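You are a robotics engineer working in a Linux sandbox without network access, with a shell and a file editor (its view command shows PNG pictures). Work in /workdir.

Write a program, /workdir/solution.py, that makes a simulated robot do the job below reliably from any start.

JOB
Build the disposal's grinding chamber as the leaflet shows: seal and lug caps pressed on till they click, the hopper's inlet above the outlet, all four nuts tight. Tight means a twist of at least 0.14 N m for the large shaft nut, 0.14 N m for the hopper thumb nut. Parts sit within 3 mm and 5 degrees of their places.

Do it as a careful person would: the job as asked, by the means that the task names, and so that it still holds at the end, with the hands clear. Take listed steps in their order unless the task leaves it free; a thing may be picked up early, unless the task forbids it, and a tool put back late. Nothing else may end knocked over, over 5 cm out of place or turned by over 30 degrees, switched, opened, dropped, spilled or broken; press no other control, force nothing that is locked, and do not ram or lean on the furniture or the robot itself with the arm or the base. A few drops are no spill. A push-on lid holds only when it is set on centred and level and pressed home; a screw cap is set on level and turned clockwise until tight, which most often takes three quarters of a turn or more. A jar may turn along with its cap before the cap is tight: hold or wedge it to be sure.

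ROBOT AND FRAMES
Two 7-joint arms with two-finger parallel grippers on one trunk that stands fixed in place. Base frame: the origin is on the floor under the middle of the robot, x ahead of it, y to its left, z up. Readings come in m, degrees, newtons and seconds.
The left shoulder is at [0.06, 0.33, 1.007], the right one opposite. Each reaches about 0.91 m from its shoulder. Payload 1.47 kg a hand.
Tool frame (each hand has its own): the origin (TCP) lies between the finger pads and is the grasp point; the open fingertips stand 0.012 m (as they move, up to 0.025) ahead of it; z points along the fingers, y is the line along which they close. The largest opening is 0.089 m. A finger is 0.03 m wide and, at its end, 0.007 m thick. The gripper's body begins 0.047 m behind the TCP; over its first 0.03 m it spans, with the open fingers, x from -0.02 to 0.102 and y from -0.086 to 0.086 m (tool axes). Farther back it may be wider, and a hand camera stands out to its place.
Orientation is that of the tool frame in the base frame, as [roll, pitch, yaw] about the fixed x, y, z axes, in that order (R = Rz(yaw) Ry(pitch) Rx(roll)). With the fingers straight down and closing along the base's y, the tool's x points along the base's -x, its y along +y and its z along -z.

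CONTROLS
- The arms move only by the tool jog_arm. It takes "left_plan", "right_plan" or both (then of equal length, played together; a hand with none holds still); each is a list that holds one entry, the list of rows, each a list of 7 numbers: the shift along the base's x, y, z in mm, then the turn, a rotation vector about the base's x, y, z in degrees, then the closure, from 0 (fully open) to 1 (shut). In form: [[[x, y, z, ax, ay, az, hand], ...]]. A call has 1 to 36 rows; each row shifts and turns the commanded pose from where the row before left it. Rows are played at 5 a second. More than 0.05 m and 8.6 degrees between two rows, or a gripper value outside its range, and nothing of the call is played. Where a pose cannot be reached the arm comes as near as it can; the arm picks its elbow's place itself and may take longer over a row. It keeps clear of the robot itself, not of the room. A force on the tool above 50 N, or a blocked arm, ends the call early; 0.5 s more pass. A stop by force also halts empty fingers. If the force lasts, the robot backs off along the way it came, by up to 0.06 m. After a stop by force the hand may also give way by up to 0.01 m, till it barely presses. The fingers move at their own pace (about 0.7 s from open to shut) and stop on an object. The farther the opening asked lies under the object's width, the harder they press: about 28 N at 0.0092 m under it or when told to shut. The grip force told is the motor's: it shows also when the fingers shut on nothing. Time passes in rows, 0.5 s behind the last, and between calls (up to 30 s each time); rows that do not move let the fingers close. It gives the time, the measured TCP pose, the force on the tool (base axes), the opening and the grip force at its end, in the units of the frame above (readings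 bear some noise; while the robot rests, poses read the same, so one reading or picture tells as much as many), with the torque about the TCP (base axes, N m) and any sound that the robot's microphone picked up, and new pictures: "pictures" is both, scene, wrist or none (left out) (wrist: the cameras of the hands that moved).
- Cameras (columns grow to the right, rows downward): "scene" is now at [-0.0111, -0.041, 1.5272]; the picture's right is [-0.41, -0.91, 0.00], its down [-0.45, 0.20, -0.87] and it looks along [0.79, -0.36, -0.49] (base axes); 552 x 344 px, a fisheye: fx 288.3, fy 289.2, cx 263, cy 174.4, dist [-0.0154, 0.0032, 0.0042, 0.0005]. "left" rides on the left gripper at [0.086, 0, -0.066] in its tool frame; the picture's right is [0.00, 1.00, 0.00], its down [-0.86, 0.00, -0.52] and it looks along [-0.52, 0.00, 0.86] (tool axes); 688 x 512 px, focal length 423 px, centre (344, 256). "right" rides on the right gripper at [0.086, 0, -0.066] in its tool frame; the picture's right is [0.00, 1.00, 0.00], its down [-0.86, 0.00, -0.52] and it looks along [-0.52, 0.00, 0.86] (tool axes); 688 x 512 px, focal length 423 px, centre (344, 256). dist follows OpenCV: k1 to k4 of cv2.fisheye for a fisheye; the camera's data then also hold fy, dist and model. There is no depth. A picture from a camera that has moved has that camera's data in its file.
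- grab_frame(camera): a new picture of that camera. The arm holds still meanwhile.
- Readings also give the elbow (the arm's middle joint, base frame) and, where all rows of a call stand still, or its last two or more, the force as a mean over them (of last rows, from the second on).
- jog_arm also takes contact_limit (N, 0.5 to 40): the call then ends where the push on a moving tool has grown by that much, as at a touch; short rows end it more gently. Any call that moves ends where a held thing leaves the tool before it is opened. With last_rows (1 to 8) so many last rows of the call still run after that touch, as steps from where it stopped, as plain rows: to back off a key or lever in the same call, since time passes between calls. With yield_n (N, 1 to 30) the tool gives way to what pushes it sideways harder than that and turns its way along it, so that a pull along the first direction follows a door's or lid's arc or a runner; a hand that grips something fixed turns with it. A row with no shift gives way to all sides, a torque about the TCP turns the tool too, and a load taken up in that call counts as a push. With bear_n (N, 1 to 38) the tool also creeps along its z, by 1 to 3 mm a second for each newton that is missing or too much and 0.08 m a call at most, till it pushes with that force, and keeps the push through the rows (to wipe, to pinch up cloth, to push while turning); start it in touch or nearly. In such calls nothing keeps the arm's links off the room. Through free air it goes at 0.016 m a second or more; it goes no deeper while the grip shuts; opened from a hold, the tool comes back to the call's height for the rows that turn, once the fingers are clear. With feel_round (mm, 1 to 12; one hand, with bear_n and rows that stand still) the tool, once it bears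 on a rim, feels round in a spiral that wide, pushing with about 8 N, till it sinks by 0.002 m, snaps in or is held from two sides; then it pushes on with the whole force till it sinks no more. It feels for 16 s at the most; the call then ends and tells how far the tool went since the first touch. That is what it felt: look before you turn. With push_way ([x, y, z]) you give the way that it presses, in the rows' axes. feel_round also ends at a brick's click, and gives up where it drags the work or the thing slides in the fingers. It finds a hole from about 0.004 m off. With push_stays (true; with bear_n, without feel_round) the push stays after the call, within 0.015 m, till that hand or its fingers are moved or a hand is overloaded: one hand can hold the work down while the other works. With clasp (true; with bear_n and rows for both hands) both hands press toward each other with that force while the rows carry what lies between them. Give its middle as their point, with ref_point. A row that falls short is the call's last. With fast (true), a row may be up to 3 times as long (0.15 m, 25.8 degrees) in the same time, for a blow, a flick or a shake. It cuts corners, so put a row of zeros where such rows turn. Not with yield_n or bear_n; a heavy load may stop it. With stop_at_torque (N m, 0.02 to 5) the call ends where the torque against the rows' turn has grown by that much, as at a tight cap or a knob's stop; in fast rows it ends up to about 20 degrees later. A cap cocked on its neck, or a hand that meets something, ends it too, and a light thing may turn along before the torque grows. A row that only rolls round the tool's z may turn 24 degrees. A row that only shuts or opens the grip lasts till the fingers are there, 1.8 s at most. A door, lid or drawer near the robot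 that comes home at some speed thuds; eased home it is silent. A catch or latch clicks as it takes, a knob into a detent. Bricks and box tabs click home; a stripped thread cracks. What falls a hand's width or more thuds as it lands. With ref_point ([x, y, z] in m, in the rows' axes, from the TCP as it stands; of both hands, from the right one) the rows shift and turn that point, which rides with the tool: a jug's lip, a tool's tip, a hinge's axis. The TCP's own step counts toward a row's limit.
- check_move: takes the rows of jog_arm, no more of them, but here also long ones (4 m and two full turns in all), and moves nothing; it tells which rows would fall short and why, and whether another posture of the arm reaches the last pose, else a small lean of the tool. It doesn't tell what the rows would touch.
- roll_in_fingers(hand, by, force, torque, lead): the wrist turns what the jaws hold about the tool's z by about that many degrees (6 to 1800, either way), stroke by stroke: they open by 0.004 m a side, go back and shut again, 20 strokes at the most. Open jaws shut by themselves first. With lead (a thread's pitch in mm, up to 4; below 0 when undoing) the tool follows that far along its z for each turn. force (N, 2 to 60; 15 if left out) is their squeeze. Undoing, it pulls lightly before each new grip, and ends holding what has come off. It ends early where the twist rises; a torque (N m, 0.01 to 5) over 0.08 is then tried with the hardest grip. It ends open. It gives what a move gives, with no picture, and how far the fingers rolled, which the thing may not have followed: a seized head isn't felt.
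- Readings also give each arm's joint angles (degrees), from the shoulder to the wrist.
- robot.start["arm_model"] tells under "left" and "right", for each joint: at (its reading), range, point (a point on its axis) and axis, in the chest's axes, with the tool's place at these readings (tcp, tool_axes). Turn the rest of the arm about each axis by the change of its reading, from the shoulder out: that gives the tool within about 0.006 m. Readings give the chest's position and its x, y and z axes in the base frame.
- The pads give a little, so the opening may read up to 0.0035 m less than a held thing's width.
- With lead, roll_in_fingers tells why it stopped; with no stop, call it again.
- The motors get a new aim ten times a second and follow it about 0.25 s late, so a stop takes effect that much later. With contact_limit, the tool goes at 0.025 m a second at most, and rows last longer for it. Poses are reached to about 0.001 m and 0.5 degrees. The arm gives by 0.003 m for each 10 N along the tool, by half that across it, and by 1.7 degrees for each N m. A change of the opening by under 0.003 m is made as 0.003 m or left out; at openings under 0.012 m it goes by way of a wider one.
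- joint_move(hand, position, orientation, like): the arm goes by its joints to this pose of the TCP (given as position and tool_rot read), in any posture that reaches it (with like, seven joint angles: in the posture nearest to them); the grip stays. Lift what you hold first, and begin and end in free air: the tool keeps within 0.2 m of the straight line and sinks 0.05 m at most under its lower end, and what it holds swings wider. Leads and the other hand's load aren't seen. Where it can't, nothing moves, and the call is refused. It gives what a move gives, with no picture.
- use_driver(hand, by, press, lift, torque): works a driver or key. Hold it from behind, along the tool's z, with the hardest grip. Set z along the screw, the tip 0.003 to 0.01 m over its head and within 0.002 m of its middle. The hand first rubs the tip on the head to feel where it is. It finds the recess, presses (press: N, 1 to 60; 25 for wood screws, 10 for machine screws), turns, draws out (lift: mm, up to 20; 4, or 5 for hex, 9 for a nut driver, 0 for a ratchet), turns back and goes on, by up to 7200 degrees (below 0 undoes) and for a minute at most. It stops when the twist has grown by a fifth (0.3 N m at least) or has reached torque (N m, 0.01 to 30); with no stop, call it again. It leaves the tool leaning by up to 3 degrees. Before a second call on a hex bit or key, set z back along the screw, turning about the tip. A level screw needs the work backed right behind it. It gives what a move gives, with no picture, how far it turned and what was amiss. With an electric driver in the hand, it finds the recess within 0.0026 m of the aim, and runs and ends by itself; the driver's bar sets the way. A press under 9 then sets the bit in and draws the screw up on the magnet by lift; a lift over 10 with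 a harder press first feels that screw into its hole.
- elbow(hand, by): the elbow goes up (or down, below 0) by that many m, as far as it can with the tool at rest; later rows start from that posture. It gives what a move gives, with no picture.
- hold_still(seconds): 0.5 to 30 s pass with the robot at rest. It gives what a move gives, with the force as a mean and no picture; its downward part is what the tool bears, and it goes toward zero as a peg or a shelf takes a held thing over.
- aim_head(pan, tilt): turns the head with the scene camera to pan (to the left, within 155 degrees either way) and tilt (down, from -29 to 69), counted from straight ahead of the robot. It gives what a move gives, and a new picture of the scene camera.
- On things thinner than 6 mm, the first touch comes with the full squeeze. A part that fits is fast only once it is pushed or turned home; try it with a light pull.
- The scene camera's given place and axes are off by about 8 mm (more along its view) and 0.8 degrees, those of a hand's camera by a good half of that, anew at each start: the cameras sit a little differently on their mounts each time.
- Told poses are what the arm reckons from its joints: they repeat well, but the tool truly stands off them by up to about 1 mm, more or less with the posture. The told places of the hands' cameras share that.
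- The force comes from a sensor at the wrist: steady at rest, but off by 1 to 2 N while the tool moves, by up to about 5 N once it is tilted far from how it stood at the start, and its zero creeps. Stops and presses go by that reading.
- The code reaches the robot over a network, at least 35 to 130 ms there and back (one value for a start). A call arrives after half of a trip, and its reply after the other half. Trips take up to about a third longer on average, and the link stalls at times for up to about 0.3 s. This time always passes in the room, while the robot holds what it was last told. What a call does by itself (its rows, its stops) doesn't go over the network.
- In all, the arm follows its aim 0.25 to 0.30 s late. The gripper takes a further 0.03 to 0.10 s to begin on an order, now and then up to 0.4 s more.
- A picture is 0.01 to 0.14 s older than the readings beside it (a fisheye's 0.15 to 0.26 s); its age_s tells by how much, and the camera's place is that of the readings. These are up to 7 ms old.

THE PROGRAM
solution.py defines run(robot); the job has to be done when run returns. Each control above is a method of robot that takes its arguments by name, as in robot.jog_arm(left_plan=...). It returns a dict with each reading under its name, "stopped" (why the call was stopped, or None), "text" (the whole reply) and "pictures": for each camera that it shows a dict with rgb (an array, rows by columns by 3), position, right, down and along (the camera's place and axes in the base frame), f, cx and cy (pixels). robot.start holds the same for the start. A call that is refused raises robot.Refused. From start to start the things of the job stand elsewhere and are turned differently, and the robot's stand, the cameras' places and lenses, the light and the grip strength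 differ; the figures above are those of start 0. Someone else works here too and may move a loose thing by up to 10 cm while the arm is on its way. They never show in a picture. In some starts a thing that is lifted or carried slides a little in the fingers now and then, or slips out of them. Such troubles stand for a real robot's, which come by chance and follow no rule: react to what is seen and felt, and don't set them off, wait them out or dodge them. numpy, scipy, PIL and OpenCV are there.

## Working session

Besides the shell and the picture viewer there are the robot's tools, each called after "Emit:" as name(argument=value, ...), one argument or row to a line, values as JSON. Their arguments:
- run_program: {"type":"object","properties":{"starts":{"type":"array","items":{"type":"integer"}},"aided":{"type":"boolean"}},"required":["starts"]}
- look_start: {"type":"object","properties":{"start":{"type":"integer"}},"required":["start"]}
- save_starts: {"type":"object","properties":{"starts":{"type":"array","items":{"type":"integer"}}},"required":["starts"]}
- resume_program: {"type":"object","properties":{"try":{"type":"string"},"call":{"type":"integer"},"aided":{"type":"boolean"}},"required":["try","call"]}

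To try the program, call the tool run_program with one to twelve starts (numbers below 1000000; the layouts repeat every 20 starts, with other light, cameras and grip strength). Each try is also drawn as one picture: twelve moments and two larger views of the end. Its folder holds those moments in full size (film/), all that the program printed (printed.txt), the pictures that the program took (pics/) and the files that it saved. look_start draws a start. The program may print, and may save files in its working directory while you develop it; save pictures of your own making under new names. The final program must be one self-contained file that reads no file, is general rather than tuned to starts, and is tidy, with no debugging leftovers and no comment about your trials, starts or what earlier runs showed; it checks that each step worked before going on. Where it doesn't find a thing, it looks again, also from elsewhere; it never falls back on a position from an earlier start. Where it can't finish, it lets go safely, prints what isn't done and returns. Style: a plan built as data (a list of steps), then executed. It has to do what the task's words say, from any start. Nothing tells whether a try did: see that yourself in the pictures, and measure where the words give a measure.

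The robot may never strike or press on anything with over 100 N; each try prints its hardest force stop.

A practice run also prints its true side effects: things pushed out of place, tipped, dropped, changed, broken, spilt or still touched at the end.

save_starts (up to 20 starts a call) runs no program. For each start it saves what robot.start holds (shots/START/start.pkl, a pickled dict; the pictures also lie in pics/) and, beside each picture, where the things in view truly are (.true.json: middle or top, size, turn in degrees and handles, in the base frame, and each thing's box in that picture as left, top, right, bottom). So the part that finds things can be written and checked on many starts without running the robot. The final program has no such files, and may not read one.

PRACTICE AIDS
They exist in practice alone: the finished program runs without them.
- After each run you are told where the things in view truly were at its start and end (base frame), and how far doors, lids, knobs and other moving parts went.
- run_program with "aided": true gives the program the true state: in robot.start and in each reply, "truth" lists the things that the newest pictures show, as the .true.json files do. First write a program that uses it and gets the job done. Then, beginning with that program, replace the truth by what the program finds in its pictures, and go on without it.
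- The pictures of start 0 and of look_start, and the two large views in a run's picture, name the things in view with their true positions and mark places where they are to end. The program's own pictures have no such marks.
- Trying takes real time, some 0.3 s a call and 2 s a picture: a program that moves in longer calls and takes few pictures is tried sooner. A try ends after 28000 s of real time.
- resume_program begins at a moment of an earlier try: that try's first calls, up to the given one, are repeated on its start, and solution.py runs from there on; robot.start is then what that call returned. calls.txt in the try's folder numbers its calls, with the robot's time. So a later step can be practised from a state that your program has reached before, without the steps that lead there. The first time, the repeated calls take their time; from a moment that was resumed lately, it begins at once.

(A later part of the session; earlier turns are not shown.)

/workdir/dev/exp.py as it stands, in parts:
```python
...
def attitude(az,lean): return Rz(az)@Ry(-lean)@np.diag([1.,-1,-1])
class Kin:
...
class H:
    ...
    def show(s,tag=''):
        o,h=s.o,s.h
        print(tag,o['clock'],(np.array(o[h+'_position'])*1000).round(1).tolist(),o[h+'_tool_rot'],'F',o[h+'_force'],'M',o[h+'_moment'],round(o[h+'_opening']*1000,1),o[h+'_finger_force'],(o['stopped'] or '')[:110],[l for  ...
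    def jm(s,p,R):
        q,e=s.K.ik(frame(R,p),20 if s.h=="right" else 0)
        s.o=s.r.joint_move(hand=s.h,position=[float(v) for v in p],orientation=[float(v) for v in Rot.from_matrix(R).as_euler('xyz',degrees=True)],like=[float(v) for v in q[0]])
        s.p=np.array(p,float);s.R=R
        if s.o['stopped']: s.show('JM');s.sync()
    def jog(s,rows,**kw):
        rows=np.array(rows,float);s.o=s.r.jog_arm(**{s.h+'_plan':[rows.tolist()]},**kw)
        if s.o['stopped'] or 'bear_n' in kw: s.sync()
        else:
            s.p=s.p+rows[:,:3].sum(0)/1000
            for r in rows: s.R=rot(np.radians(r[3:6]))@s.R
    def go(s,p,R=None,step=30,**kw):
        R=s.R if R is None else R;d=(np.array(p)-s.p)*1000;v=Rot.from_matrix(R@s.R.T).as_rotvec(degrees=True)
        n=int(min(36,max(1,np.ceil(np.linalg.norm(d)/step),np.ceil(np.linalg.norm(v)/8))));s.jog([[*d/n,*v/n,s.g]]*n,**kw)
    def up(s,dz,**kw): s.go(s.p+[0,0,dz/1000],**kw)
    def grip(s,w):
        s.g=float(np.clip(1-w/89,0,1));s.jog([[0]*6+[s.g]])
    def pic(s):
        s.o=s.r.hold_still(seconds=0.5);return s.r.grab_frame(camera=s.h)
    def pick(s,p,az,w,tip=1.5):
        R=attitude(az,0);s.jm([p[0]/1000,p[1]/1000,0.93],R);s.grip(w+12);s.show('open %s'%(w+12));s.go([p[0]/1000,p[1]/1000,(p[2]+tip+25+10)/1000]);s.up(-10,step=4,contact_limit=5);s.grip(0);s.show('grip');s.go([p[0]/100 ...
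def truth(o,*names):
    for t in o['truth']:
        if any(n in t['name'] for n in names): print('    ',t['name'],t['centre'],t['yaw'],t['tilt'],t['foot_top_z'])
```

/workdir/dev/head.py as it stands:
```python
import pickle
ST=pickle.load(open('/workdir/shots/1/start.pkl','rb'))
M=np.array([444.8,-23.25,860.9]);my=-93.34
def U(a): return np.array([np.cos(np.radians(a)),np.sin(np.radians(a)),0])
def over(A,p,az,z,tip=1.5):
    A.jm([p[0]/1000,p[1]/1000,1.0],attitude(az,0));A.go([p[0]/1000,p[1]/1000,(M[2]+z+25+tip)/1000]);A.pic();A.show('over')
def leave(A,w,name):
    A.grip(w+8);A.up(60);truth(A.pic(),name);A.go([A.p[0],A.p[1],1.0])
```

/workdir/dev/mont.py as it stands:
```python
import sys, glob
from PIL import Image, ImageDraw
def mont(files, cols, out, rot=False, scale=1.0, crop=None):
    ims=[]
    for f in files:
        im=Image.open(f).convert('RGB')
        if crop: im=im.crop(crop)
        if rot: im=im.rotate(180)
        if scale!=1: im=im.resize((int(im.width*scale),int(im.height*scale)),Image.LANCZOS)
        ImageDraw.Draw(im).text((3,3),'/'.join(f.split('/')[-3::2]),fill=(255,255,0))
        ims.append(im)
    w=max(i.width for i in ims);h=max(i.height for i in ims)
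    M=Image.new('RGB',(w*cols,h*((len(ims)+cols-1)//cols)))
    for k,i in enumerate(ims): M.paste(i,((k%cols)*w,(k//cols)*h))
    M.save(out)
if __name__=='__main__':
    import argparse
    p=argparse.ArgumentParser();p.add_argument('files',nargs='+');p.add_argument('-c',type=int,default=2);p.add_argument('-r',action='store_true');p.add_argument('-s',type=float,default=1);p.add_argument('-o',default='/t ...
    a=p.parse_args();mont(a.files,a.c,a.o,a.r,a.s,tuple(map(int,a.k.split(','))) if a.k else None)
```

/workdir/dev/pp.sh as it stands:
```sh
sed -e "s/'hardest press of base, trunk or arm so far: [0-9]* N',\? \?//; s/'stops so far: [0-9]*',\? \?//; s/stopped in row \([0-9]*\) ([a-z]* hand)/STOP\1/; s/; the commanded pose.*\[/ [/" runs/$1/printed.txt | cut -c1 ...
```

Emit:
resume_program(
  try="009_start1",
  call=197,
  aided=true,
)

```text
start 1: the program ran to its end; ended at 433 s after 38 calls; force stops 0; side effects: none; picture: runs/010_start1/film.png
truly, at the start (base frame, m): compact disposal motor middle [0.447, -0.023, 0.825], turned -93.0 degrees; shaft spacer middle [0.288, -0.281, 0.749], turned -90.0 degrees; flywheel middle [0.506, -0.374, 0.754], turned -90.0 degrees; swivel lug middle [0.347, -0.229, 0.748], turned -90.0 degrees; swivel lug middle [0.346, -0.285, 0.748], turned -90.0 degrees; grind ring middle [0.503, -0.252, 0.762], turned -90.0 degrees; body gasket middle [0.375, 0.305, 0.756], turned -92.0 degrees; hopper middle [0.525, 0.247, 0.796], turned -92.0 degrees; shaft seal middle [0.289, -0.225, 0.748], turned -90.0 degrees; large shaft nut middle [0.288, -0.337, 0.75], turned -90.0 degrees; lug cap middle [0.346, -0.338, 0.749], turned -90.0 degrees; lug cap middle [0.346, -0.394, 0.749], turned -90.0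 degrees; hopper thumb nut middle [0.288, -0.393, 0.75], turned -90.0 degrees; hopper thumb nut middle [0.404, -0.282, 0.75], turned -90.0 degrees; hopper thumb nut middle [0.404, -0.338, 0.75], turned -90.0 degrees; flywheel tray middle [0.406, -0.31, 0.745], turned -90.0 degrees
truly, at the end (base frame, m): compact disposal motor middle [0.447, -0.023, 0.825], turned -93.0 degrees; flywheel middle [0.445, -0.023, 0.89], turned 85.0 degrees; swivel lug middle [0.448, 0.004, 0.889], turned -95.0 degrees; swivel lug middle [0.442, -0.058, 0.889], turned -95.0 degrees; grind ring middle [0.444, -0.023, 0.879], turned -4.0 degrees; body gasket middle [0.445, -0.023, 0.888], turned -91.0 degrees; hopper middle [0.525, 0.247, 0.796], turned -92.0 degrees; large shaft nut middle [0.445, -0.023, 0.907], turned -36.0 degrees; lug cap middle [0.443, -0.054, 0.899], turned -6.0 degrees; lug cap middle [0.448, 0.007, 0.899], turned -4.0 degrees; hopper thumb nut middle [0.288, -0.393, 0.75], turned -90.0 degrees; hopper thumb nut middle [0.404, -0.282, 0.75], turned -90.0 degrees; hopper thumb nut middle [0.404, -0.338, 0.75], turned -90.0 degrees; flywheel tray middle [0.406, -0.31, 0.745], turned -90.0 degrees; hopper tray middle [0.463, 0.267, 0.746], turned -92.0 degrees; grinding chamber leaflet middle [0.725, -0.266, 0.873], turned -97.0 degrees
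over 391.0 [392.8, -19.5, 968.4] [-179.9, 0.3, 86.7] F [-0.1, -0.1, -2.5] M [0.01, 0.1, -0.01] 5.5 27.4  ['hardest press of base, trunk or arm so far: 60 N', 'stops so far: 2']
down 395.9 [393.4, -20.3, 912.9] [179.9, 0.2, 86.7] F [0.7, -0.2, -2.0] M [0.01, 0.01, -0.02] 5.5 27.5 stopped in row 20 (right hand): the force on the tool changed by as much as was asked; the commanded pose now  ['hardest press of base, trunk or arm so far: 60 N', 'stops so far: 2']
     grind ring [0.444, -0.023, 0.879] -4.0 0 [0.861, 0.897]
grip 412.1 [375.1, 364.8, 780.7] [-180.0, 0.1, -0.1] F [0.4, -0.1, 0.6] M [0.04, 0.04, 0.03] 10.7 28.3  ['hardest press of base, trunk or arm so far: 60 N', 'stops so far: 2']
     body gasket [0.376, 0.306, 0.756] -91.0 0 [0.752, 0.76]
     body gasket [0.376, 0.306, 0.955] -91.0 0 [0.951, 0.959]
lifted 416.5 [374.9, 364.7, 979.7] [-180.0, 0.1, -0.1] F [-0.1, 0.3, -0.3] M [-0.02, -0.02, 0.01] 10.7 27.6  ['hardest press of base, trunk or arm so far: 60 N', 'stops so far: 2']
over 422.3 [445.9, 36.3, 940.0] [-180.0, 0.1, -0.1] F [-0.1, 0.1, -0.1] M [0.01, -0.01, 0.01] 10.7 28.0  ['hardest press of base, trunk or arm so far: 60 N', 'stops so far: 2']
down 426.8 [445.6, 36.1, 924.1] [-180.0, 0.2, -0.1] F [-0.1, 0.5, 0.0] M [-0.03, 0.06, -0.01] 10.7 28.1 stopped in row 19 (left hand): the force on the tool changed by as much as was asked; the commanded pose now l ['hardest press of base, trunk or arm so far: 60 N', 'stops so far: 2']
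     body gasket [0.446, -0.023, 0.9] -91.0 1 [0.895, 0.905]
     body gasket [0.445, -0.023, 0.888] -91.0 12 [0.871, 0.905]
open 430.2 [445.8, 36.0, 924.4] [-180.0, 0.2, -0.1] F [0.2, 0.1, 0.4] M [-0.03, 0.03, 0.01] 15.7 0.0  ['hardest press of base, trunk or arm so far: 60 N', 'stops so far: 2']
     grind ring [0.444, -0.023, 0.879] -4.0 0 [0.861, 0.897]
     body gasket [0.445, -0.023, 0.888] -91.0 12 [0.871, 0.905]
```

```bash
cd /workdir; ls runs/010_start1/pics/*.png; python3 dev/mont.py $(ls runs/010_start1/pics/*.png | tail -10) -c 4 -s 0.75; tail -12 runs/010_start1/calls.txt
```

```text
runs/010_start1/pics/235_right.png
runs/010_start1/pics/238_right.png
runs/010_start1/pics/243_right.png
runs/010_start1/pics/250_left.png
runs/010_start1/pics/254_left.png
runs/010_start1/pics/257_left.png
runs/010_start1/pics/262_left.png
runs/010_start1/pics/265_left.png
runs/010_start1/pics/268_left.png
runs/010_start1/pics/271_left.png
224 421.2 s jog_arm
225 422.3 s hold_still
226 422.4 s grab_frame
227 426.8 s jog_arm
228 427.9 s hold_still
229 428.0 s grab_frame
230 429.1 s jog_arm
231 430.2 s hold_still
232 430.3 s grab_frame
233 431.4 s jog_arm
234 432.4 s hold_still
235 432.6 s grab_frame
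```

View /tmp/m.png

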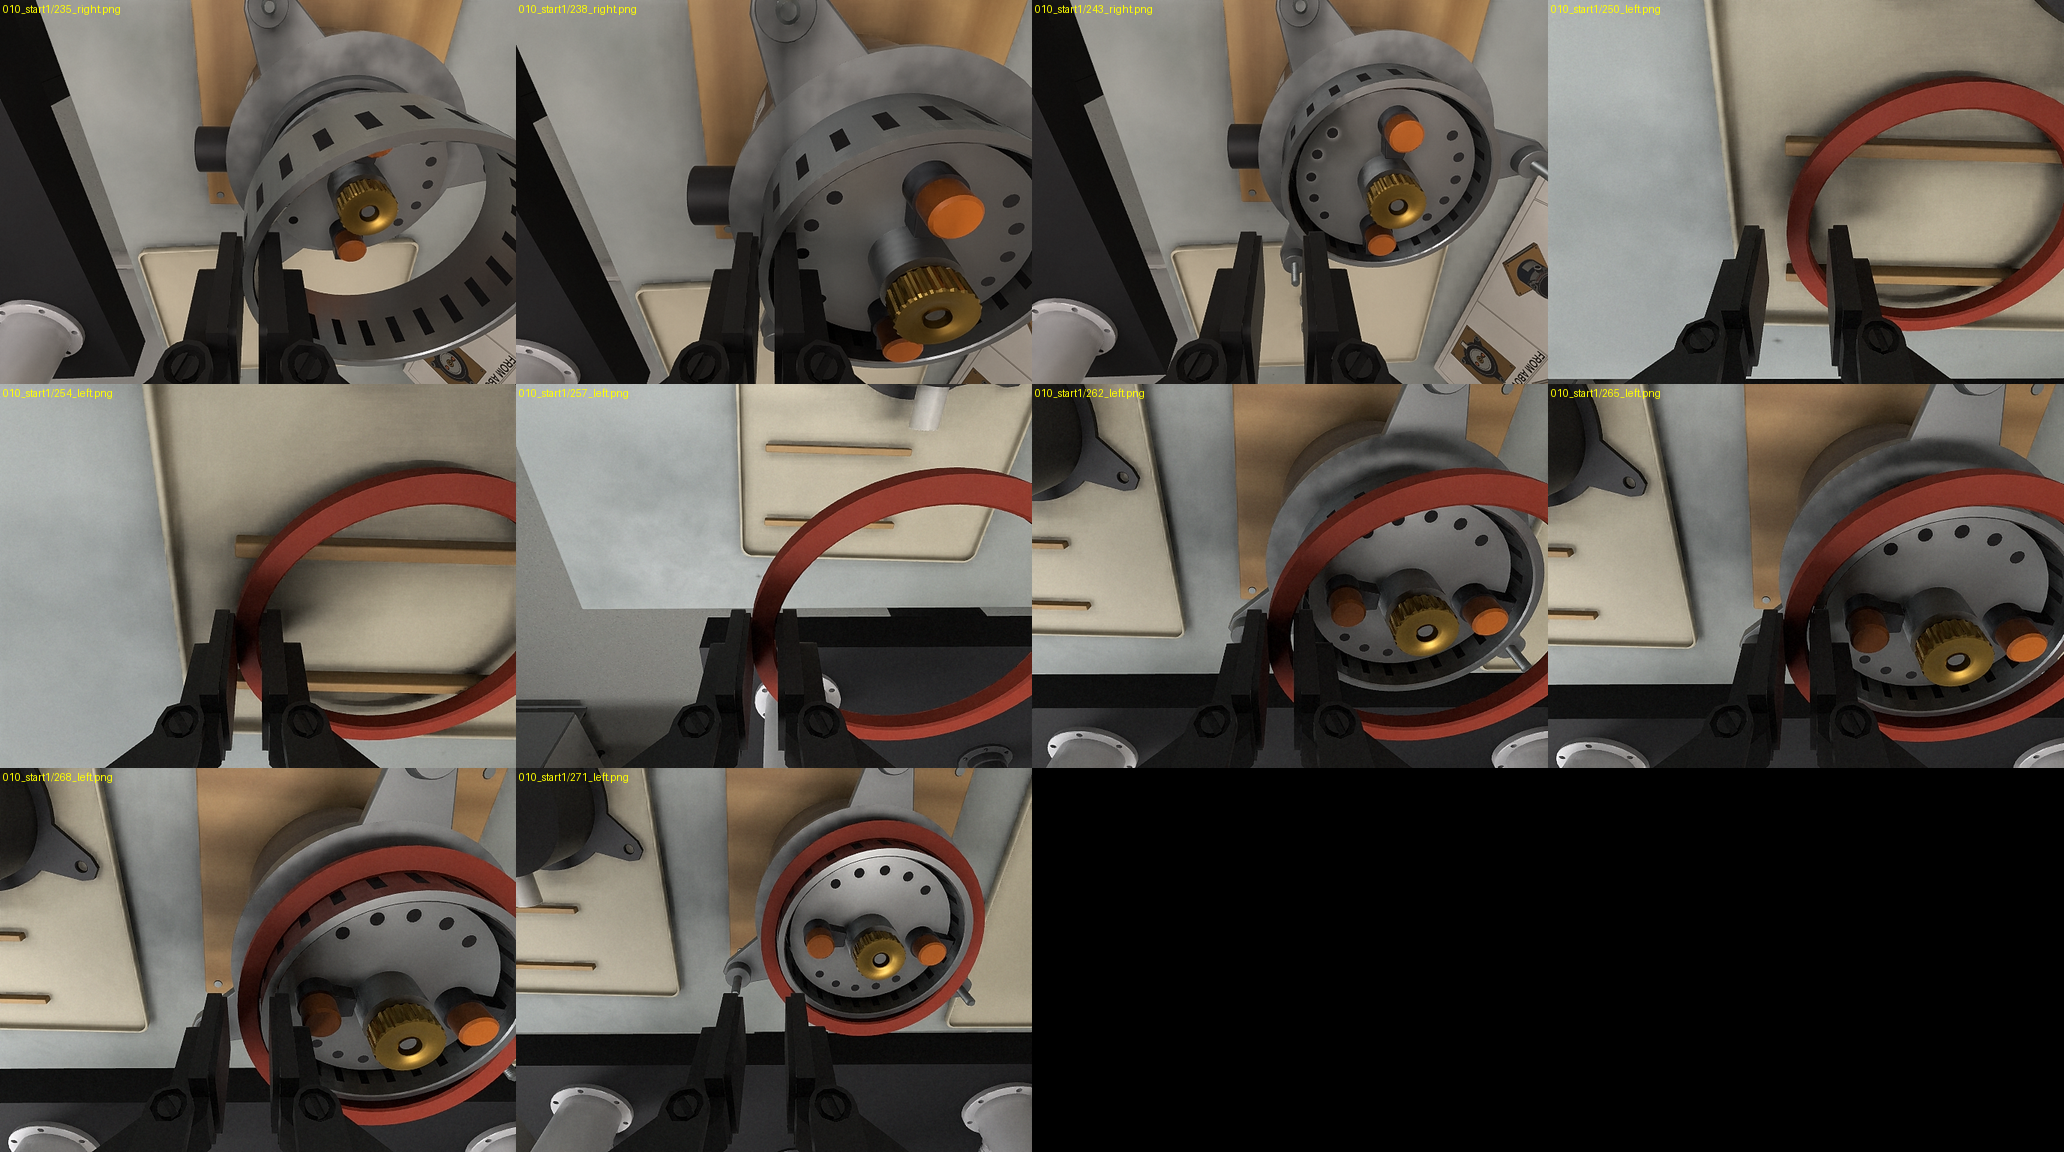

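```bash
cd /workdir; cat dev/kin.py dev/exp.py dev/head.py > solution.py; cat >> solution.py <<'E'
def run(robot):
    A=H(robot,'right',Kin(ST,'right'));A.g=1-14/89;L=H(robot,'left',Kin(ST,'left'));L.g=1
    ML=np.array([445.6,-23.0,M[2]])
    L.go([.4452,.0353,.935]);L.pic();L.show('over')
    L.up(-17,step=1,contact_limit=3);L.show('down');truth(L.pic(),'gasket');L.grip(16);truth(L.pic(),'gasket');L.show('open');L.up(60);truth(L.pic(),'gasket','ring')
    hp=np.array([516.6,247.0,744+105-15-1.5])+39*U(90)
    L.go([.445,.05,1.0]);L.jm([hp[0]/1000,hp[1]/1000,0.96],attitude(0,0));L.grip(22);L.pic();L.go([hp[0]/1000,hp[1]/1000,.885]);L.up(-26,step=4,contact_limit=4);L.grip(0);L.show('grip');truth(L.pic(),'hopper')
    L.go([hp[0]/1000,hp[1]/1000,1.05]);truth(L.pic(),'hopper');L.show('lifted')
    g=ML+39*U(88.8)
    L.jm([g[0]/1000,g[1]/1000,1.05],attitude(-1.2,0));L.go([g[0]/1000,g[1]/1000,1.025]);truth(L.pic(),'hopper','motor')
    L.up(-48,step=2,contact_limit=4);L.show('down');truth(L.pic(),'hopper','gasket');leave(L,10,'hopper')
E
```

```text
(no output)
```

Emit:
resume_program(
  try="010_start1",
  call=225,
  aided=true,
)

```text
start 1: the program ran to its end; ended at 464 s after 37 calls; force stops 0; side effects: none; picture: runs/011_start1/film.png
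truly, at the start (base frame, m): compact disposal motor middle [0.447, -0.023, 0.825], turned -93.0 degrees; shaft spacer middle [0.288, -0.281, 0.749], turned -90.0 degrees; flywheel middle [0.506, -0.374, 0.754], turned -90.0 degrees; swivel lug middle [0.347, -0.229, 0.748], turned -90.0 degrees; swivel lug middle [0.346, -0.285, 0.748], turned -90.0 degrees; grind ring middle [0.503, -0.252, 0.762], turned -90.0 degrees; body gasket middle [0.375, 0.305, 0.756], turned -92.0 degrees; hopper middle [0.525, 0.247, 0.796], turned -92.0 degrees; shaft seal middle [0.289, -0.225, 0.748], turned -90.0 degrees; large shaft nut middle [0.288, -0.337, 0.75], turned -90.0 degrees; lug cap middle [0.346, -0.338, 0.749], turned -90.0 degrees; lug cap middle [0.346, -0.394, 0.749], turned -90.0 degrees; hopper thumb nut middle [0.288, -0.393, 0.75], turned -90.0 degrees; hopper thumb nut middle [0.404, -0.282, 0.75], turned -90.0 degrees; hopper thumb nut middle [0.404, -0.338, 0.75], turned -90.0 degrees; flywheel tray middle [0.406, -0.31, 0.745], turned -90.0 degrees
truly, at the end (base frame, m): compact disposal motor middle [0.447, -0.023, 0.825], turned -93.0 degrees; flywheel middle [0.445, -0.023, 0.89], turned 85.0 degrees; swivel lug middle [0.442, -0.058, 0.889], turned -95.0 degrees; grind ring middle [0.445, -0.023, 0.879], turned -4.0 degrees; hopper middle [0.454, -0.023, 0.922], turned -93.0 degrees; large shaft nut middle [0.445, -0.023, 0.907], turned -36.0 degrees; lug cap middle [0.443, -0.054, 0.899], turned -6.0 degrees; hopper thumb nut middle [0.288, -0.393, 0.75], turned -90.0 degrees; hopper thumb nut middle [0.404, -0.282, 0.75], turned -90.0 degrees; hopper thumb nut middle [0.404, -0.338, 0.75], turned -90.0 degrees; flywheel tray middle [0.406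, -0.31, 0.745], turned -90.0 degrees; grinding chamber leaflet middle [0.725, -0.266, 0.873], turned -97.0 degrees; hopper tray middle [0.463, 0.267, 0.746], turned -92.0 degrees; blue work t-shirt middle [0.827, 0.099, 0.78], its own corners (two of the hem, then the upper outer ends) [[0.71, 0.109, 0.742], [0.838, 0.117, 0.742], [0.726, -0.005, 0.742], [0.754, 0.169, 0.741]], the middle of its top edge [0.961, 0.075, 0.745], 13% lying open

     grind ring [0.444, -0.023, 0.879] -4.0 0 [0.861, 0.897]
     body gasket [0.445, -0.023, 0.888] -92.0 12 [0.868, 0.908]
grip 443.2 [516.6, 286.2, 859.9] [180.0, 0.2, -0.2] F [-0.2, -0.3, 0.1] M [0.03, 0.03, -0.01] 7.2 28.0  ['hardest press of base, trunk or arm so far: 60 N', 'stops so far: 2']
     hopper [0.525, 0.247, 0.796] -92.0 0 [0.744, 0.849]
     hopper thumb nut [0.288, -0.393, 0.75] -90.0 0 [0.744, 0.756]
     hopper thumb nut [0.404, -0.282, 0.75] -90.0 0 [0.744, 0.756]
     hopper thumb nut [0.404, -0.338, 0.75] -90.0 0 [0.744, 0.756]
     hopper tray [0.463, 0.267, 0.746] -92.0 0 [0.74, 0.752]
     hopper [0.526, 0.247, 0.987] -91.0 0 [0.934, 1.04]
     hopper thumb nut [0.288, -0.393, 0.75] -90.0 0 [0.744, 0.756]
     hopper thumb nut [0.404, -0.282, 0.75] -90.0 0 [0.744, 0.756]
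     hopper thumb nut [0.404, -0.338, 0.75] -90.0 0 [0.744, 0.756]
     hopper tray [0.463, 0.267, 0.746] -92.0 0 [0.74, 0.752]
lifted 447.6 [516.7, 285.7, 1050.7] [-179.8, 0.2, -0.1] F [0.2, -0.1, -2.8] M [0.14, 0.01, 0.02] 7.2 28.2  ['hardest press of base, trunk or arm so far: 60 N', 'stops so far: 2']
     compact disposal motor [0.447, -0.023, 0.825] -93.0 0 [0.74, 0.911]
     hopper [0.455, -0.024, 0.961] -92.0 0 [0.908, 1.015]
     hopper thumb nut [0.288, -0.393, 0.75] -90.0 0 [0.744, 0.756]
     hopper thumb nut [0.404, -0.282, 0.75] -90.0 0 [0.744, 0.756]
     hopper thumb nut [0.404, -0.338, 0.75] -90.0 0 [0.744, 0.756]
     hopper tray [0.463, 0.267, 0.746] -92.0 0 [0.74, 0.752]
down 458.2 [446.2, 16.3, 985.2] [179.9, -0.2, -1.3] F [-0.5, 0.2, -2.0] M [0.03, 0.02, -0.07] 7.2 27.6 stopped in row 24 (left hand): the force on the tool changed by as much as was asked; the commanded pose now l ['hardest press of base, trunk or arm so far: 60 N', 'stops so far: 2']
     body gasket [0.444, -0.023, 0.865] -92.0 0 [0.861, 0.869]
     hopper [0.454, -0.023, 0.922] -93.0 0 [0.869, 0.975]
     hopper thumb nut [0.288, -0.393, 0.75] -90.0 0 [0.744, 0.756]
     hopper thumb nut [0.404, -0.282, 0.75] -90.0 0 [0.744, 0.756]
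     hopper thumb nut [0.404, -0.338, 0.75] -90.0 0 [0.744, 0.756]
     hopper tray [0.463, 0.267, 0.746] -92.0 0 [0.74, 0.752]
     hopper [0.454, -0.023, 0.922] -93.0 0 [0.869, 0.974]
     hopper thumb nut [0.288, -0.393, 0.75] -90.0 0 [0.744, 0.756]
     hopper thumb nut [0.404, -0.282, 0.75] -90.0 0 [0.744, 0.756]
     hopper thumb nut [0.404, -0.338, 0.75] -90.0 0 [0.744, 0.756]
     hopper tray [0.463, 0.267, 0.746] -92.0 0 [0.74, 0.752]
```

```bash
cd /workdir; python3 dev/mont.py $(ls runs/011_start1/pics/*.png | tail -10) -c 4 -s 0.75; tail -12 runs/011_start1/calls.txt
```

```text
251 449.9 s joint_move
252 451.6 s jog_arm
253 452.7 s hold_still
254 452.8 s grab_frame
255 458.2 s jog_arm
256 459.4 s hold_still
257 459.4 s grab_frame
258 460.5 s jog_arm
259 461.7 s jog_arm
260 462.8 s hold_still
261 462.9 s grab_frame
262 464.0 s jog_arm
```

View /tmp/m.png

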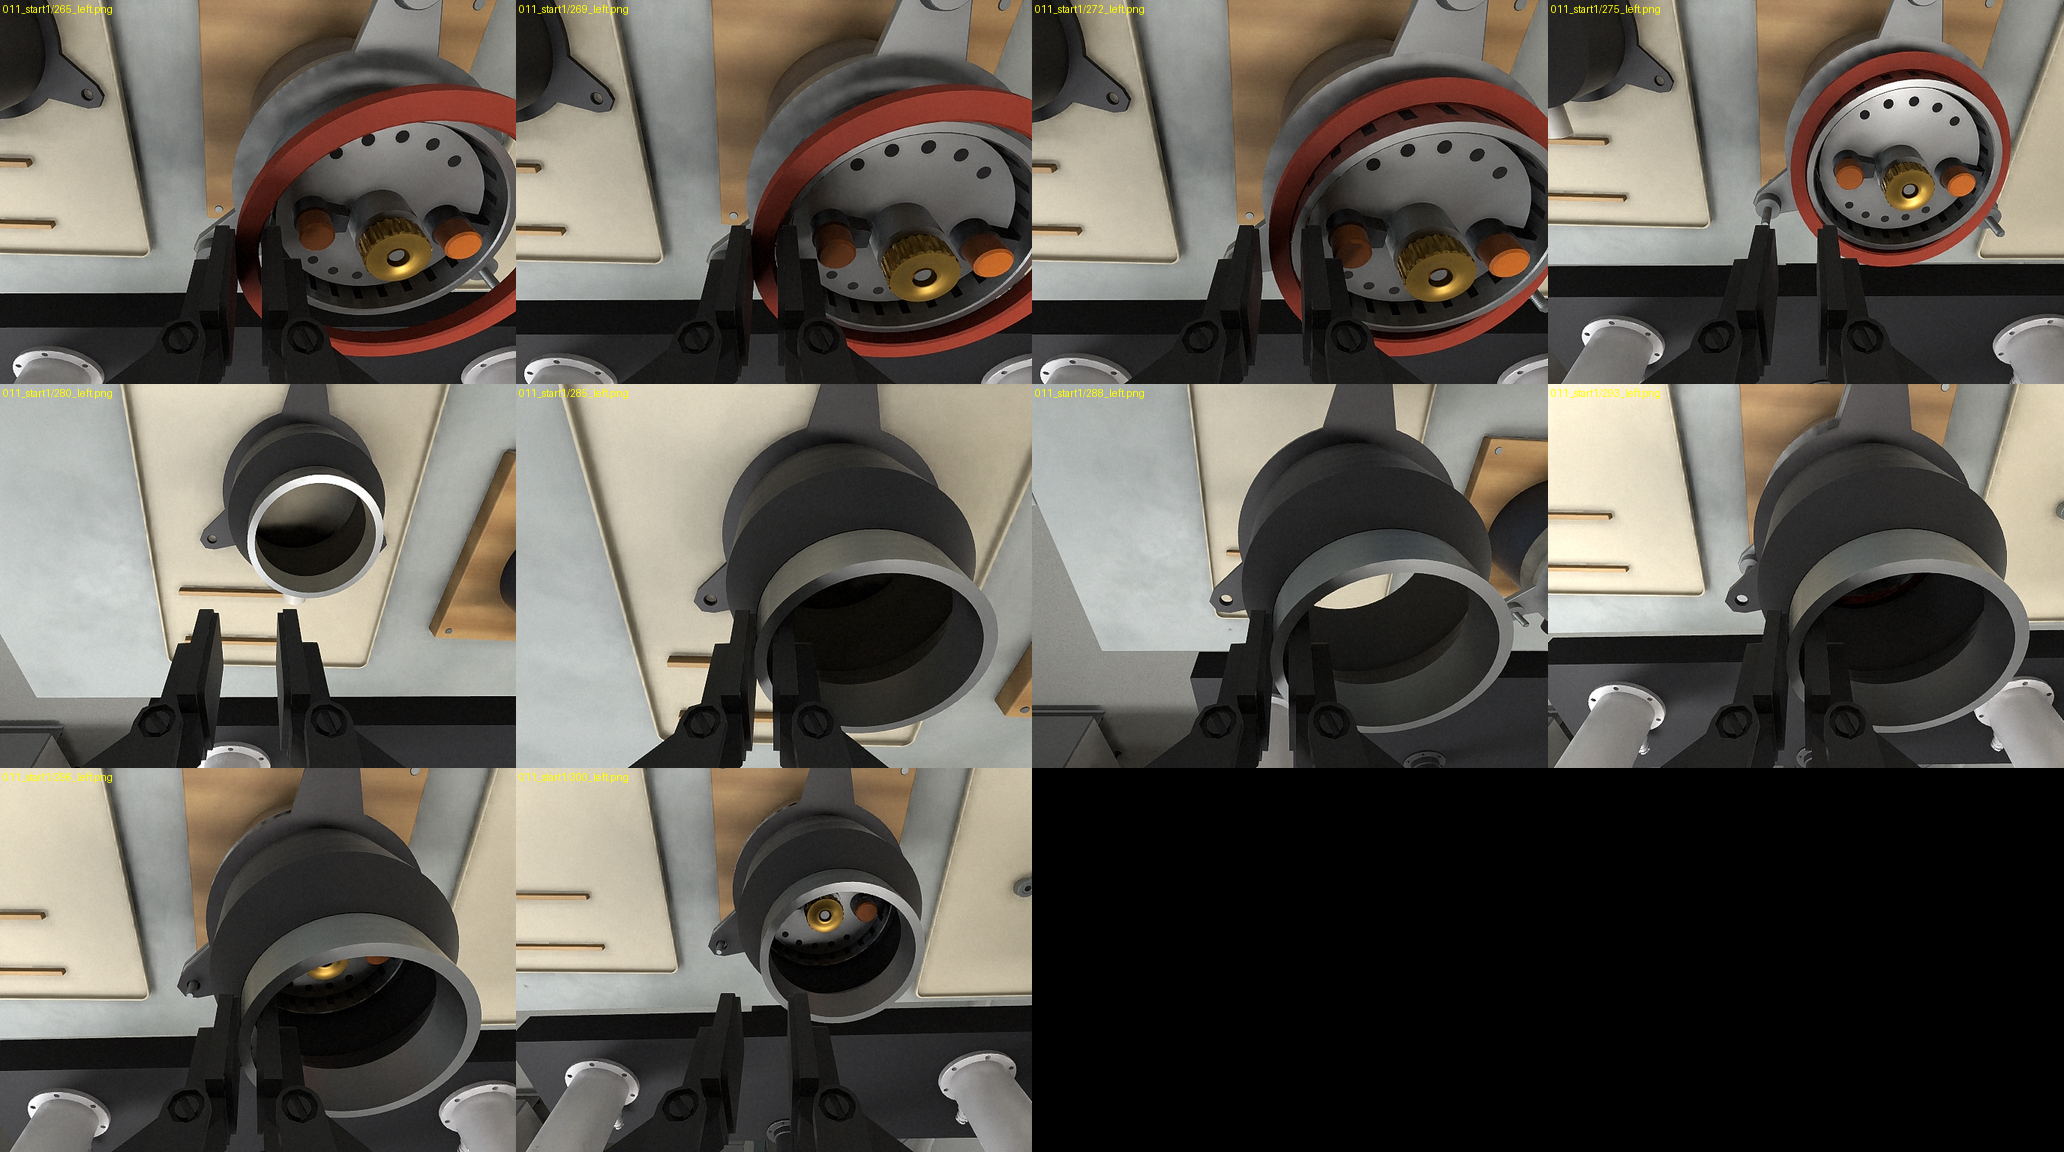

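```bash
cd /workdir; sh dev/pp.sh 011_start1 | head -12; grep -n "" runs/011_start1/calls.txt | sed -n 226,242p
```

```text
over 424.4 [445.6, 35.7, 934.9] [180.0, 0.1, -0.1] F [0.1, 0.0, 0.1] M [0.04, 0.02, 0.01] 10.7 27.8  []
down 428.1 [445.5, 35.5, 924.7] [180.0, 0.2, -0.1] F [-0.1, 0.2, 0.5] M [0.02, 0.03, 0.0] 10.7 28.2 STOP15: the force on the tool changed by as much as was asked []
     body gasket [0.446, -0.023, 0.9] -91.0 0 [0.896, 0.905]
     body gasket [0.445, -0.023, 0.888] -92.0 12 [0.868, 0.908]
open 431.5 [445.5, 35.5, 924.8] [180.0, 0.2, -0.1] F [0.0, 0.0, 0.6] M [-0.01, -0.01, 0.02] 15.7 0.0  []
     grind ring [0.444, -0.023, 0.879] -4.0 0 [0.861, 0.897]
     body gasket [0.445, -0.023, 0.888] -92.0 12 [0.868, 0.908]
grip 443.2 [516.6, 286.2, 859.9] [180.0, 0.2, -0.2] F [-0.2, -0.3, 0.1] M [0.03, 0.03, -0.01] 7.2 28.0  []
     hopper [0.525, 0.247, 0.796] -92.0 0 [0.744, 0.849]
     hopper thumb nut [0.288, -0.393, 0.75] -90.0 0 [0.744, 0.756]
     hopper thumb nut [0.404, -0.282, 0.75] -90.0 0 [0.744, 0.756]
     hopper thumb nut [0.404, -0.338, 0.75] -90.0 0 [0.744, 0.756]
226:226 423.3 s jog_arm
227:227 424.4 s hold_still
228:228 424.5 s grab_frame
229:229 428.1 s jog_arm
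230:230 429.2 s hold_still
231:231 429.4 s grab_frame
232:232 430.4 s jog_arm
233:233 431.5 s hold_still
234:234 431.6 s grab_frame
235:235 432.7 s jog_arm
236:236 433.8 s hold_still
237:237 433.9 s grab_frame
238:238 434.8 s jog_arm
239:239 436.4 s joint_move
240:240 437.4 s jog_arm
241:241 438.5 s hold_still
242:242 438.6 s grab_frame
```

```bash
cd /workdir; sed -i "s/if any(n in t\['name'\] for n in names)/if any(t['name'].endswith(n) for n in names)/" dev/exp.py; cat dev/kin.py dev/exp.py dev/head.py > solution.py; cat >> solution.py <<'E'
def run(robot):
    A=H(robot,'right',Kin(ST,'right'));A.g=1-14/89;L=H(robot,'left',Kin(ST,'left'));L.g=.8
    L.go([.445,.02,1.08]);L.jm([.42,.0,1.2],attitude(-90,80))
    A.grip(27);A.jm([.42,-.25,1.05],attitude(0,0));L.pic();A.o=L.o;A.show('side');A.jm([.42,-.25,1.05],attitude(90,0));L.pic();A.o=L.o;A.show('front')
    L.jm([.4,.3,1.08],attitude(0,0))
    A.pick([404.2,-282.1,744],0,22,tip=3);a=my+90;S=M+92*U(a)
    A.go([A.p[0],A.p[1],1.04]);A.jm([S[0]/1000,S[1]/1000,1.04],attitude(a+35,0));A.go([S[0]/1000,S[1]/1000,(M[2]+32+28)/1000]);A.pic();A.show('over')
    A.up(-14,step=1,contact_limit=3);A.show('down');truth(A.pic(),'thumb nut')
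    c,o=1-19/89,1-27/89
    A.jog([[0,0,-.3,0,0,-70/3,1]]*3);A.show('first')
    st=[[0]*6+[o]]+[[0,0,0,0,0,70/3,o]]*3+[[0]*6+[c]]+[[0,0,-70/3/360,0,0,-70/3,c]]*3
    for k in range(24):
        A.jog(st*4,stop_at_torque=.1);A.show('strokes')
        if k<3 or k%3==0 or A.o['stopped']: truth(robot.grab_frame(camera='right'),'thumb nut','hopper')
        if A.o['stopped']: break
E
```

```text
(no output)
```

Emit:
resume_program(
  try="011_start1",
  call=262,
  aided=true,
)

```text
start 1: the program ran to its end; ended at 594 s after 40 calls; force stops 0; side effects: cham hopper is still touched; cham nut1 is still touched; picture: runs/012_start1/film.png
truly, at the start (base frame, m): compact disposal motor middle [0.447, -0.023, 0.825], turned -93.0 degrees; shaft spacer middle [0.288, -0.281, 0.749], turned -90.0 degrees; flywheel middle [0.506, -0.374, 0.754], turned -90.0 degrees; swivel lug middle [0.347, -0.229, 0.748], turned -90.0 degrees; swivel lug middle [0.346, -0.285, 0.748], turned -90.0 degrees; grind ring middle [0.503, -0.252, 0.762], turned -90.0 degrees; body gasket middle [0.375, 0.305, 0.756], turned -92.0 degrees; hopper middle [0.525, 0.247, 0.796], turned -92.0 degrees; shaft seal middle [0.289, -0.225, 0.748], turned -90.0 degrees; large shaft nut middle [0.288, -0.337, 0.75], turned -90.0 degrees; lug cap middle [0.346, -0.338, 0.749], turned -90.0 degrees; lug cap middle [0.346, -0.394, 0.749], turned -90.0 degrees; hopper thumb nut middle [0.288, -0.393, 0.75], turned -90.0 degrees; hopper thumb nut middle [0.404, -0.282, 0.75], turned -90.0 degrees; hopper thumb nut middle [0.404, -0.338, 0.75], turned -90.0 degrees; flywheel tray middle [0.406, -0.31, 0.745], turned -90.0 degrees
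truly, at the end (base frame, m): compact disposal motor middle [0.447, -0.023, 0.825], turned -93.0 degrees; grind ring middle [0.445, -0.023, 0.879], turned -4.0 degrees; body gasket middle [0.444, -0.023, 0.865], turned -92.0 degrees; hopper middle [0.454, -0.024, 0.922], turned -93.0 degrees; hopper thumb nut middle [0.288, -0.393, 0.75], turned -90.0 degrees; hopper thumb nut middle [0.537, -0.029, 0.88], turned -61.0 degrees; hopper thumb nut middle [0.404, -0.338, 0.75], turned -90.0 degrees; grinding chamber leaflet middle [0.725, -0.266, 0.873], turned -97.0 degrees; blue work t-shirt middle [0.827, 0.099, 0.78], its own corners (two of the hem, then the upper outer ends) [[0.71, 0.109, 0.742], [0.838, 0.117, 0.742], [0.726, -0.005, 0.742], [0.754, 0.169, 0.741]], the middle of its top edge [0.961, 0.075, 0.745], 13% lying open; hopper tray middle [0.463, 0.267, 0.746], turned -92.0 degrees; flywheel tray middle [0.406, -0.31, 0.745], turned -90.0 degrees
62.0 0 [0.878, 0.89]
     hopper thumb nut [0.404, -0.338, 0.75] -90.0 0 [0.744, 0.756]
strokes 534.6 [536.1, -28.3, 903.4] [180.0, 0.0, -38.5] F [-0.6, 2.6, 0.1] M [-0.05, -0.06, 0.01] 21.2 18.2  ['hardest press of base, trunk or arm so far: 60 N', 'stops so far: 2']
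     hopper [0.454, -0.023, 0.922] -93.0 0 [0.869, 0.974]
     hopper thumb nut [0.288, -0.393, 0.75] -90.0 0 [0.744, 0.756]
     hopper thumb nut [0.537, -0.029, 0.884] 176.0 0 [0.878, 0.89]
     hopper thumb nut [0.404, -0.338, 0.75] -90.0 0 [0.744, 0.756]
strokes 545.8 [536.6, -28.5, 902.0] [-179.8, 0.0, -38.5] F [0.8, 2.1, 0.0] M [0.01, -0.08, 0.02] 21.2 18.2  ['hardest press of base, trunk or arm so far: 60 N', 'stops so far: 2']
     hopper [0.454, -0.023, 0.922] -93.0 0 [0.869, 0.974]
     hopper thumb nut [0.288, -0.393, 0.75] -90.0 0 [0.744, 0.756]
     hopper thumb nut [0.537, -0.029, 0.883] -70.0 0 [0.877, 0.889]
     hopper thumb nut [0.404, -0.338, 0.75] -90.0 0 [0.744, 0.756]
strokes 557.0 [536.7, -28.4, 901.1] [179.9, 0.1, -38.4] F [0.5, 2.8, 0.0] M [-0.03, -0.11, 0.0] 21.2 18.3  ['hardest press of base, trunk or arm so far: 60 N', 'stops so far: 2']
strokes 567.6 [536.9, -28.6, 899.6] [179.8, 0.0, -38.5] F [0.7, 2.5, 0.0] M [-0.04, -0.01, 0.0] 21.5 18.3  ['hardest press of base, trunk or arm so far: 60 N', 'stops so far: 2']
strokes 578.7 [536.8, -28.5, 899.2] [180.0, 0.1, -38.2] F [0.2, 2.4, 2.0] M [-0.07, -0.06, 0.0] 21.5 18.2  ['hardest press of base, trunk or arm so far: 60 N', 'stops so far: 2']
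     hopper [0.455, -0.023, 0.922] -93.0 0 [0.869, 0.974]
     hopper thumb nut [0.288, -0.393, 0.75] -90.0 0 [0.744, 0.756]
     hopper thumb nut [0.537, -0.029, 0.881] -104.0 0 [0.875, 0.887]
     hopper thumb nut [0.404, -0.338, 0.75] -90.0 0 [0.744, 0.756]
strokes 590.1 [537.0, -28.7, 899.2] [-180.0, 0.1, -38.0] F [-1.2, -0.6, 5.4] M [-0.02, -0.06, 0.01] 21.2 17.9  ['hardest press of base, trunk or arm so far: 60 N', 'stops so far: 2']
strokes 593.7 [537.2, -28.9, 899.3] [-179.9, -0.2, -26.4] F [0.0, 0.8, 1.5] M [-0.03, -0.1, -0.06] 21.2 18.1 stopped in row 8 (right hand): the torque grew by the amount asked; the commanded pose is now the measured one ['hardest press of base, trunk or arm so far: 60 N', 'stops so far: 2']
     hopper [0.454, -0.024, 0.922] -93.0 0 [0.869, 0.974]
     hopper thumb nut [0.288, -0.393, 0.75] -90.0 0 [0.744, 0.756]
     hopper thumb nut [0.537, -0.029, 0.88] -61.0 0 [0.874, 0.886]
     hopper thumb nut [0.404, -0.338, 0.75] -90.0 0 [0.744, 0.756]
```

```bash
cd /workdir; sh dev/pp.sh 012_start1 | grep -v "0.744, 0.756"; python3 dev/mont.py $(ls runs/012_start1/pics/*.png | head -6) -c 3 
```

```text
side 472.1 [420.5, -249.6, 1049.7] [179.9, 0.0, 0.1] F [-0.5, 0.0, -0.4] M [0.0, -0.07, 0.0] 26.7 0.0  []
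front 476.0 [420.3, -250.0, 1049.7] [179.9, -0.1, 90.0] F [-0.4, 0.0, 0.0] M [-0.01, -0.07, -0.01] 26.7 0.1  []
open 34 482.7 [404.0, -281.9, 929.9] [-180.0, 0.2, 0.1] F [-0.1, 0.2, 0.0] M [-0.04, -0.03, 0.01] 33.9 0.1  []
grip 486.8 [404.1, -281.7, 771.6] [-180.0, 0.2, 0.1] F [-0.5, 0.0, -0.1] M [-0.03, -0.1, 0.0] 22.0 28.2  []
lifted 489.0 [404.2, -281.4, 979.6] [-180.0, 0.2, 0.1] F [-0.7, -0.1, -0.4] M [0.0, -0.11, -0.01] 22.0 27.4  []
over 495.3 [537.0, -28.8, 921.4] [180.0, 0.0, 31.6] F [-0.8, -0.2, -0.2] M [0.02, -0.13, -0.01] 22.0 28.5  []
down 499.3 [536.7, -28.9, 907.8] [180.0, 0.0, 31.6] F [0.1, 0.6, 0.4] M [0.01, -0.13, 0.0] 22.0 28.3 STOP15: the force on the tool changed by as much as was asked []
     hopper thumb nut [0.537, -0.029, 0.886] -59.0 0 [0.88, 0.892]
first 501.8 [536.7, -28.6, 907.6] [-179.9, 0.0, -38.1] F [0.1, 1.8, 1.3] M [0.0, -0.07, 0.01] 22.0 27.9  []
strokes 512.9 [536.7, -28.2, 906.1] [179.9, 0.2, -38.4] F [0.5, 2.7, -0.3] M [-0.02, -0.06, 0.01] 21.5 18.3  []
     hopper [0.454, -0.023, 0.922] -93.0 0 [0.869, 0.974]
     hopper thumb nut [0.537, -0.029, 0.885] -32.0 0 [0.879, 0.891]
strokes 523.5 [536.9, -28.6, 904.8] [179.9, 0.2, -38.5] F [-0.4, 0.9, -0.1] M [-0.06, -0.11, -0.01] 21.5 17.7  []
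     hopper [0.454, -0.023, 0.922] -93.0 0 [0.869, 0.974]
     hopper thumb nut [0.537, -0.029, 0.884] 62.0 0 [0.878, 0.89]
strokes 534.6 [536.1, -28.3, 903.4] [180.0, 0.0, -38.5] F [-0.6, 2.6, 0.1] M [-0.05, -0.06, 0.01] 21.2 18.2  []
     hopper [0.454, -0.023, 0.922] -93.0 0 [0.869, 0.974]
     hopper thumb nut [0.537, -0.029, 0.884] 176.0 0 [0.878, 0.89]
strokes 545.8 [536.6, -28.5, 902.0] [-179.8, 0.0, -38.5] F [0.8, 2.1, 0.0] M [0.01, -0.08, 0.02] 21.2 18.2  []
     hopper [0.454, -0.023, 0.922] -93.0 0 [0.869, 0.974]
     hopper thumb nut [0.537, -0.029, 0.883] -70.0 0 [0.877, 0.889]
strokes 557.0 [536.7, -28.4, 901.1] [179.9, 0.1, -38.4] F [0.5, 2.8, 0.0] M [-0.03, -0.11, 0.0] 21.2 18.3  []
strokes 567.6 [536.9, -28.6, 899.6] [179.8, 0.0, -38.5] F [0.7, 2.5, 0.0] M [-0.04, -0.01, 0.0] 21.5 18.3  []
strokes 578.7 [536.8, -28.5, 899.2] [180.0, 0.1, -38.2] F [0.2, 2.4, 2.0] M [-0.07, -0.06, 0.0] 21.5 18.2  []
     hopper [0.455, -0.023, 0.922] -93.0 0 [0.869, 0.974]
     hopper thumb nut [0.537, -0.029, 0.881] -104.0 0 [0.875, 0.887]
strokes 590.1 [537.0, -28.7, 899.2] [-180.0, 0.1, -38.0] F [-1.2, -0.6, 5.4] M [-0.02, -0.06, 0.01] 21.2 17.9  []
strokes 593.7 [537.2, -28.9, 899.3] [-179.9, -0.2, -26.4] F [0.0, 0.8, 1.5] M [-0.03, -0.1, -0.06] 21.2 18.1 STOP8: the torque grew by the amount asked []
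     hopper [0.454, -0.024, 0.922] -93.0 0 [0.869, 0.974]
     hopper thumb nut [0.537, -0.029, 0.88] -61.0 0 [0.874, 0.886]
```

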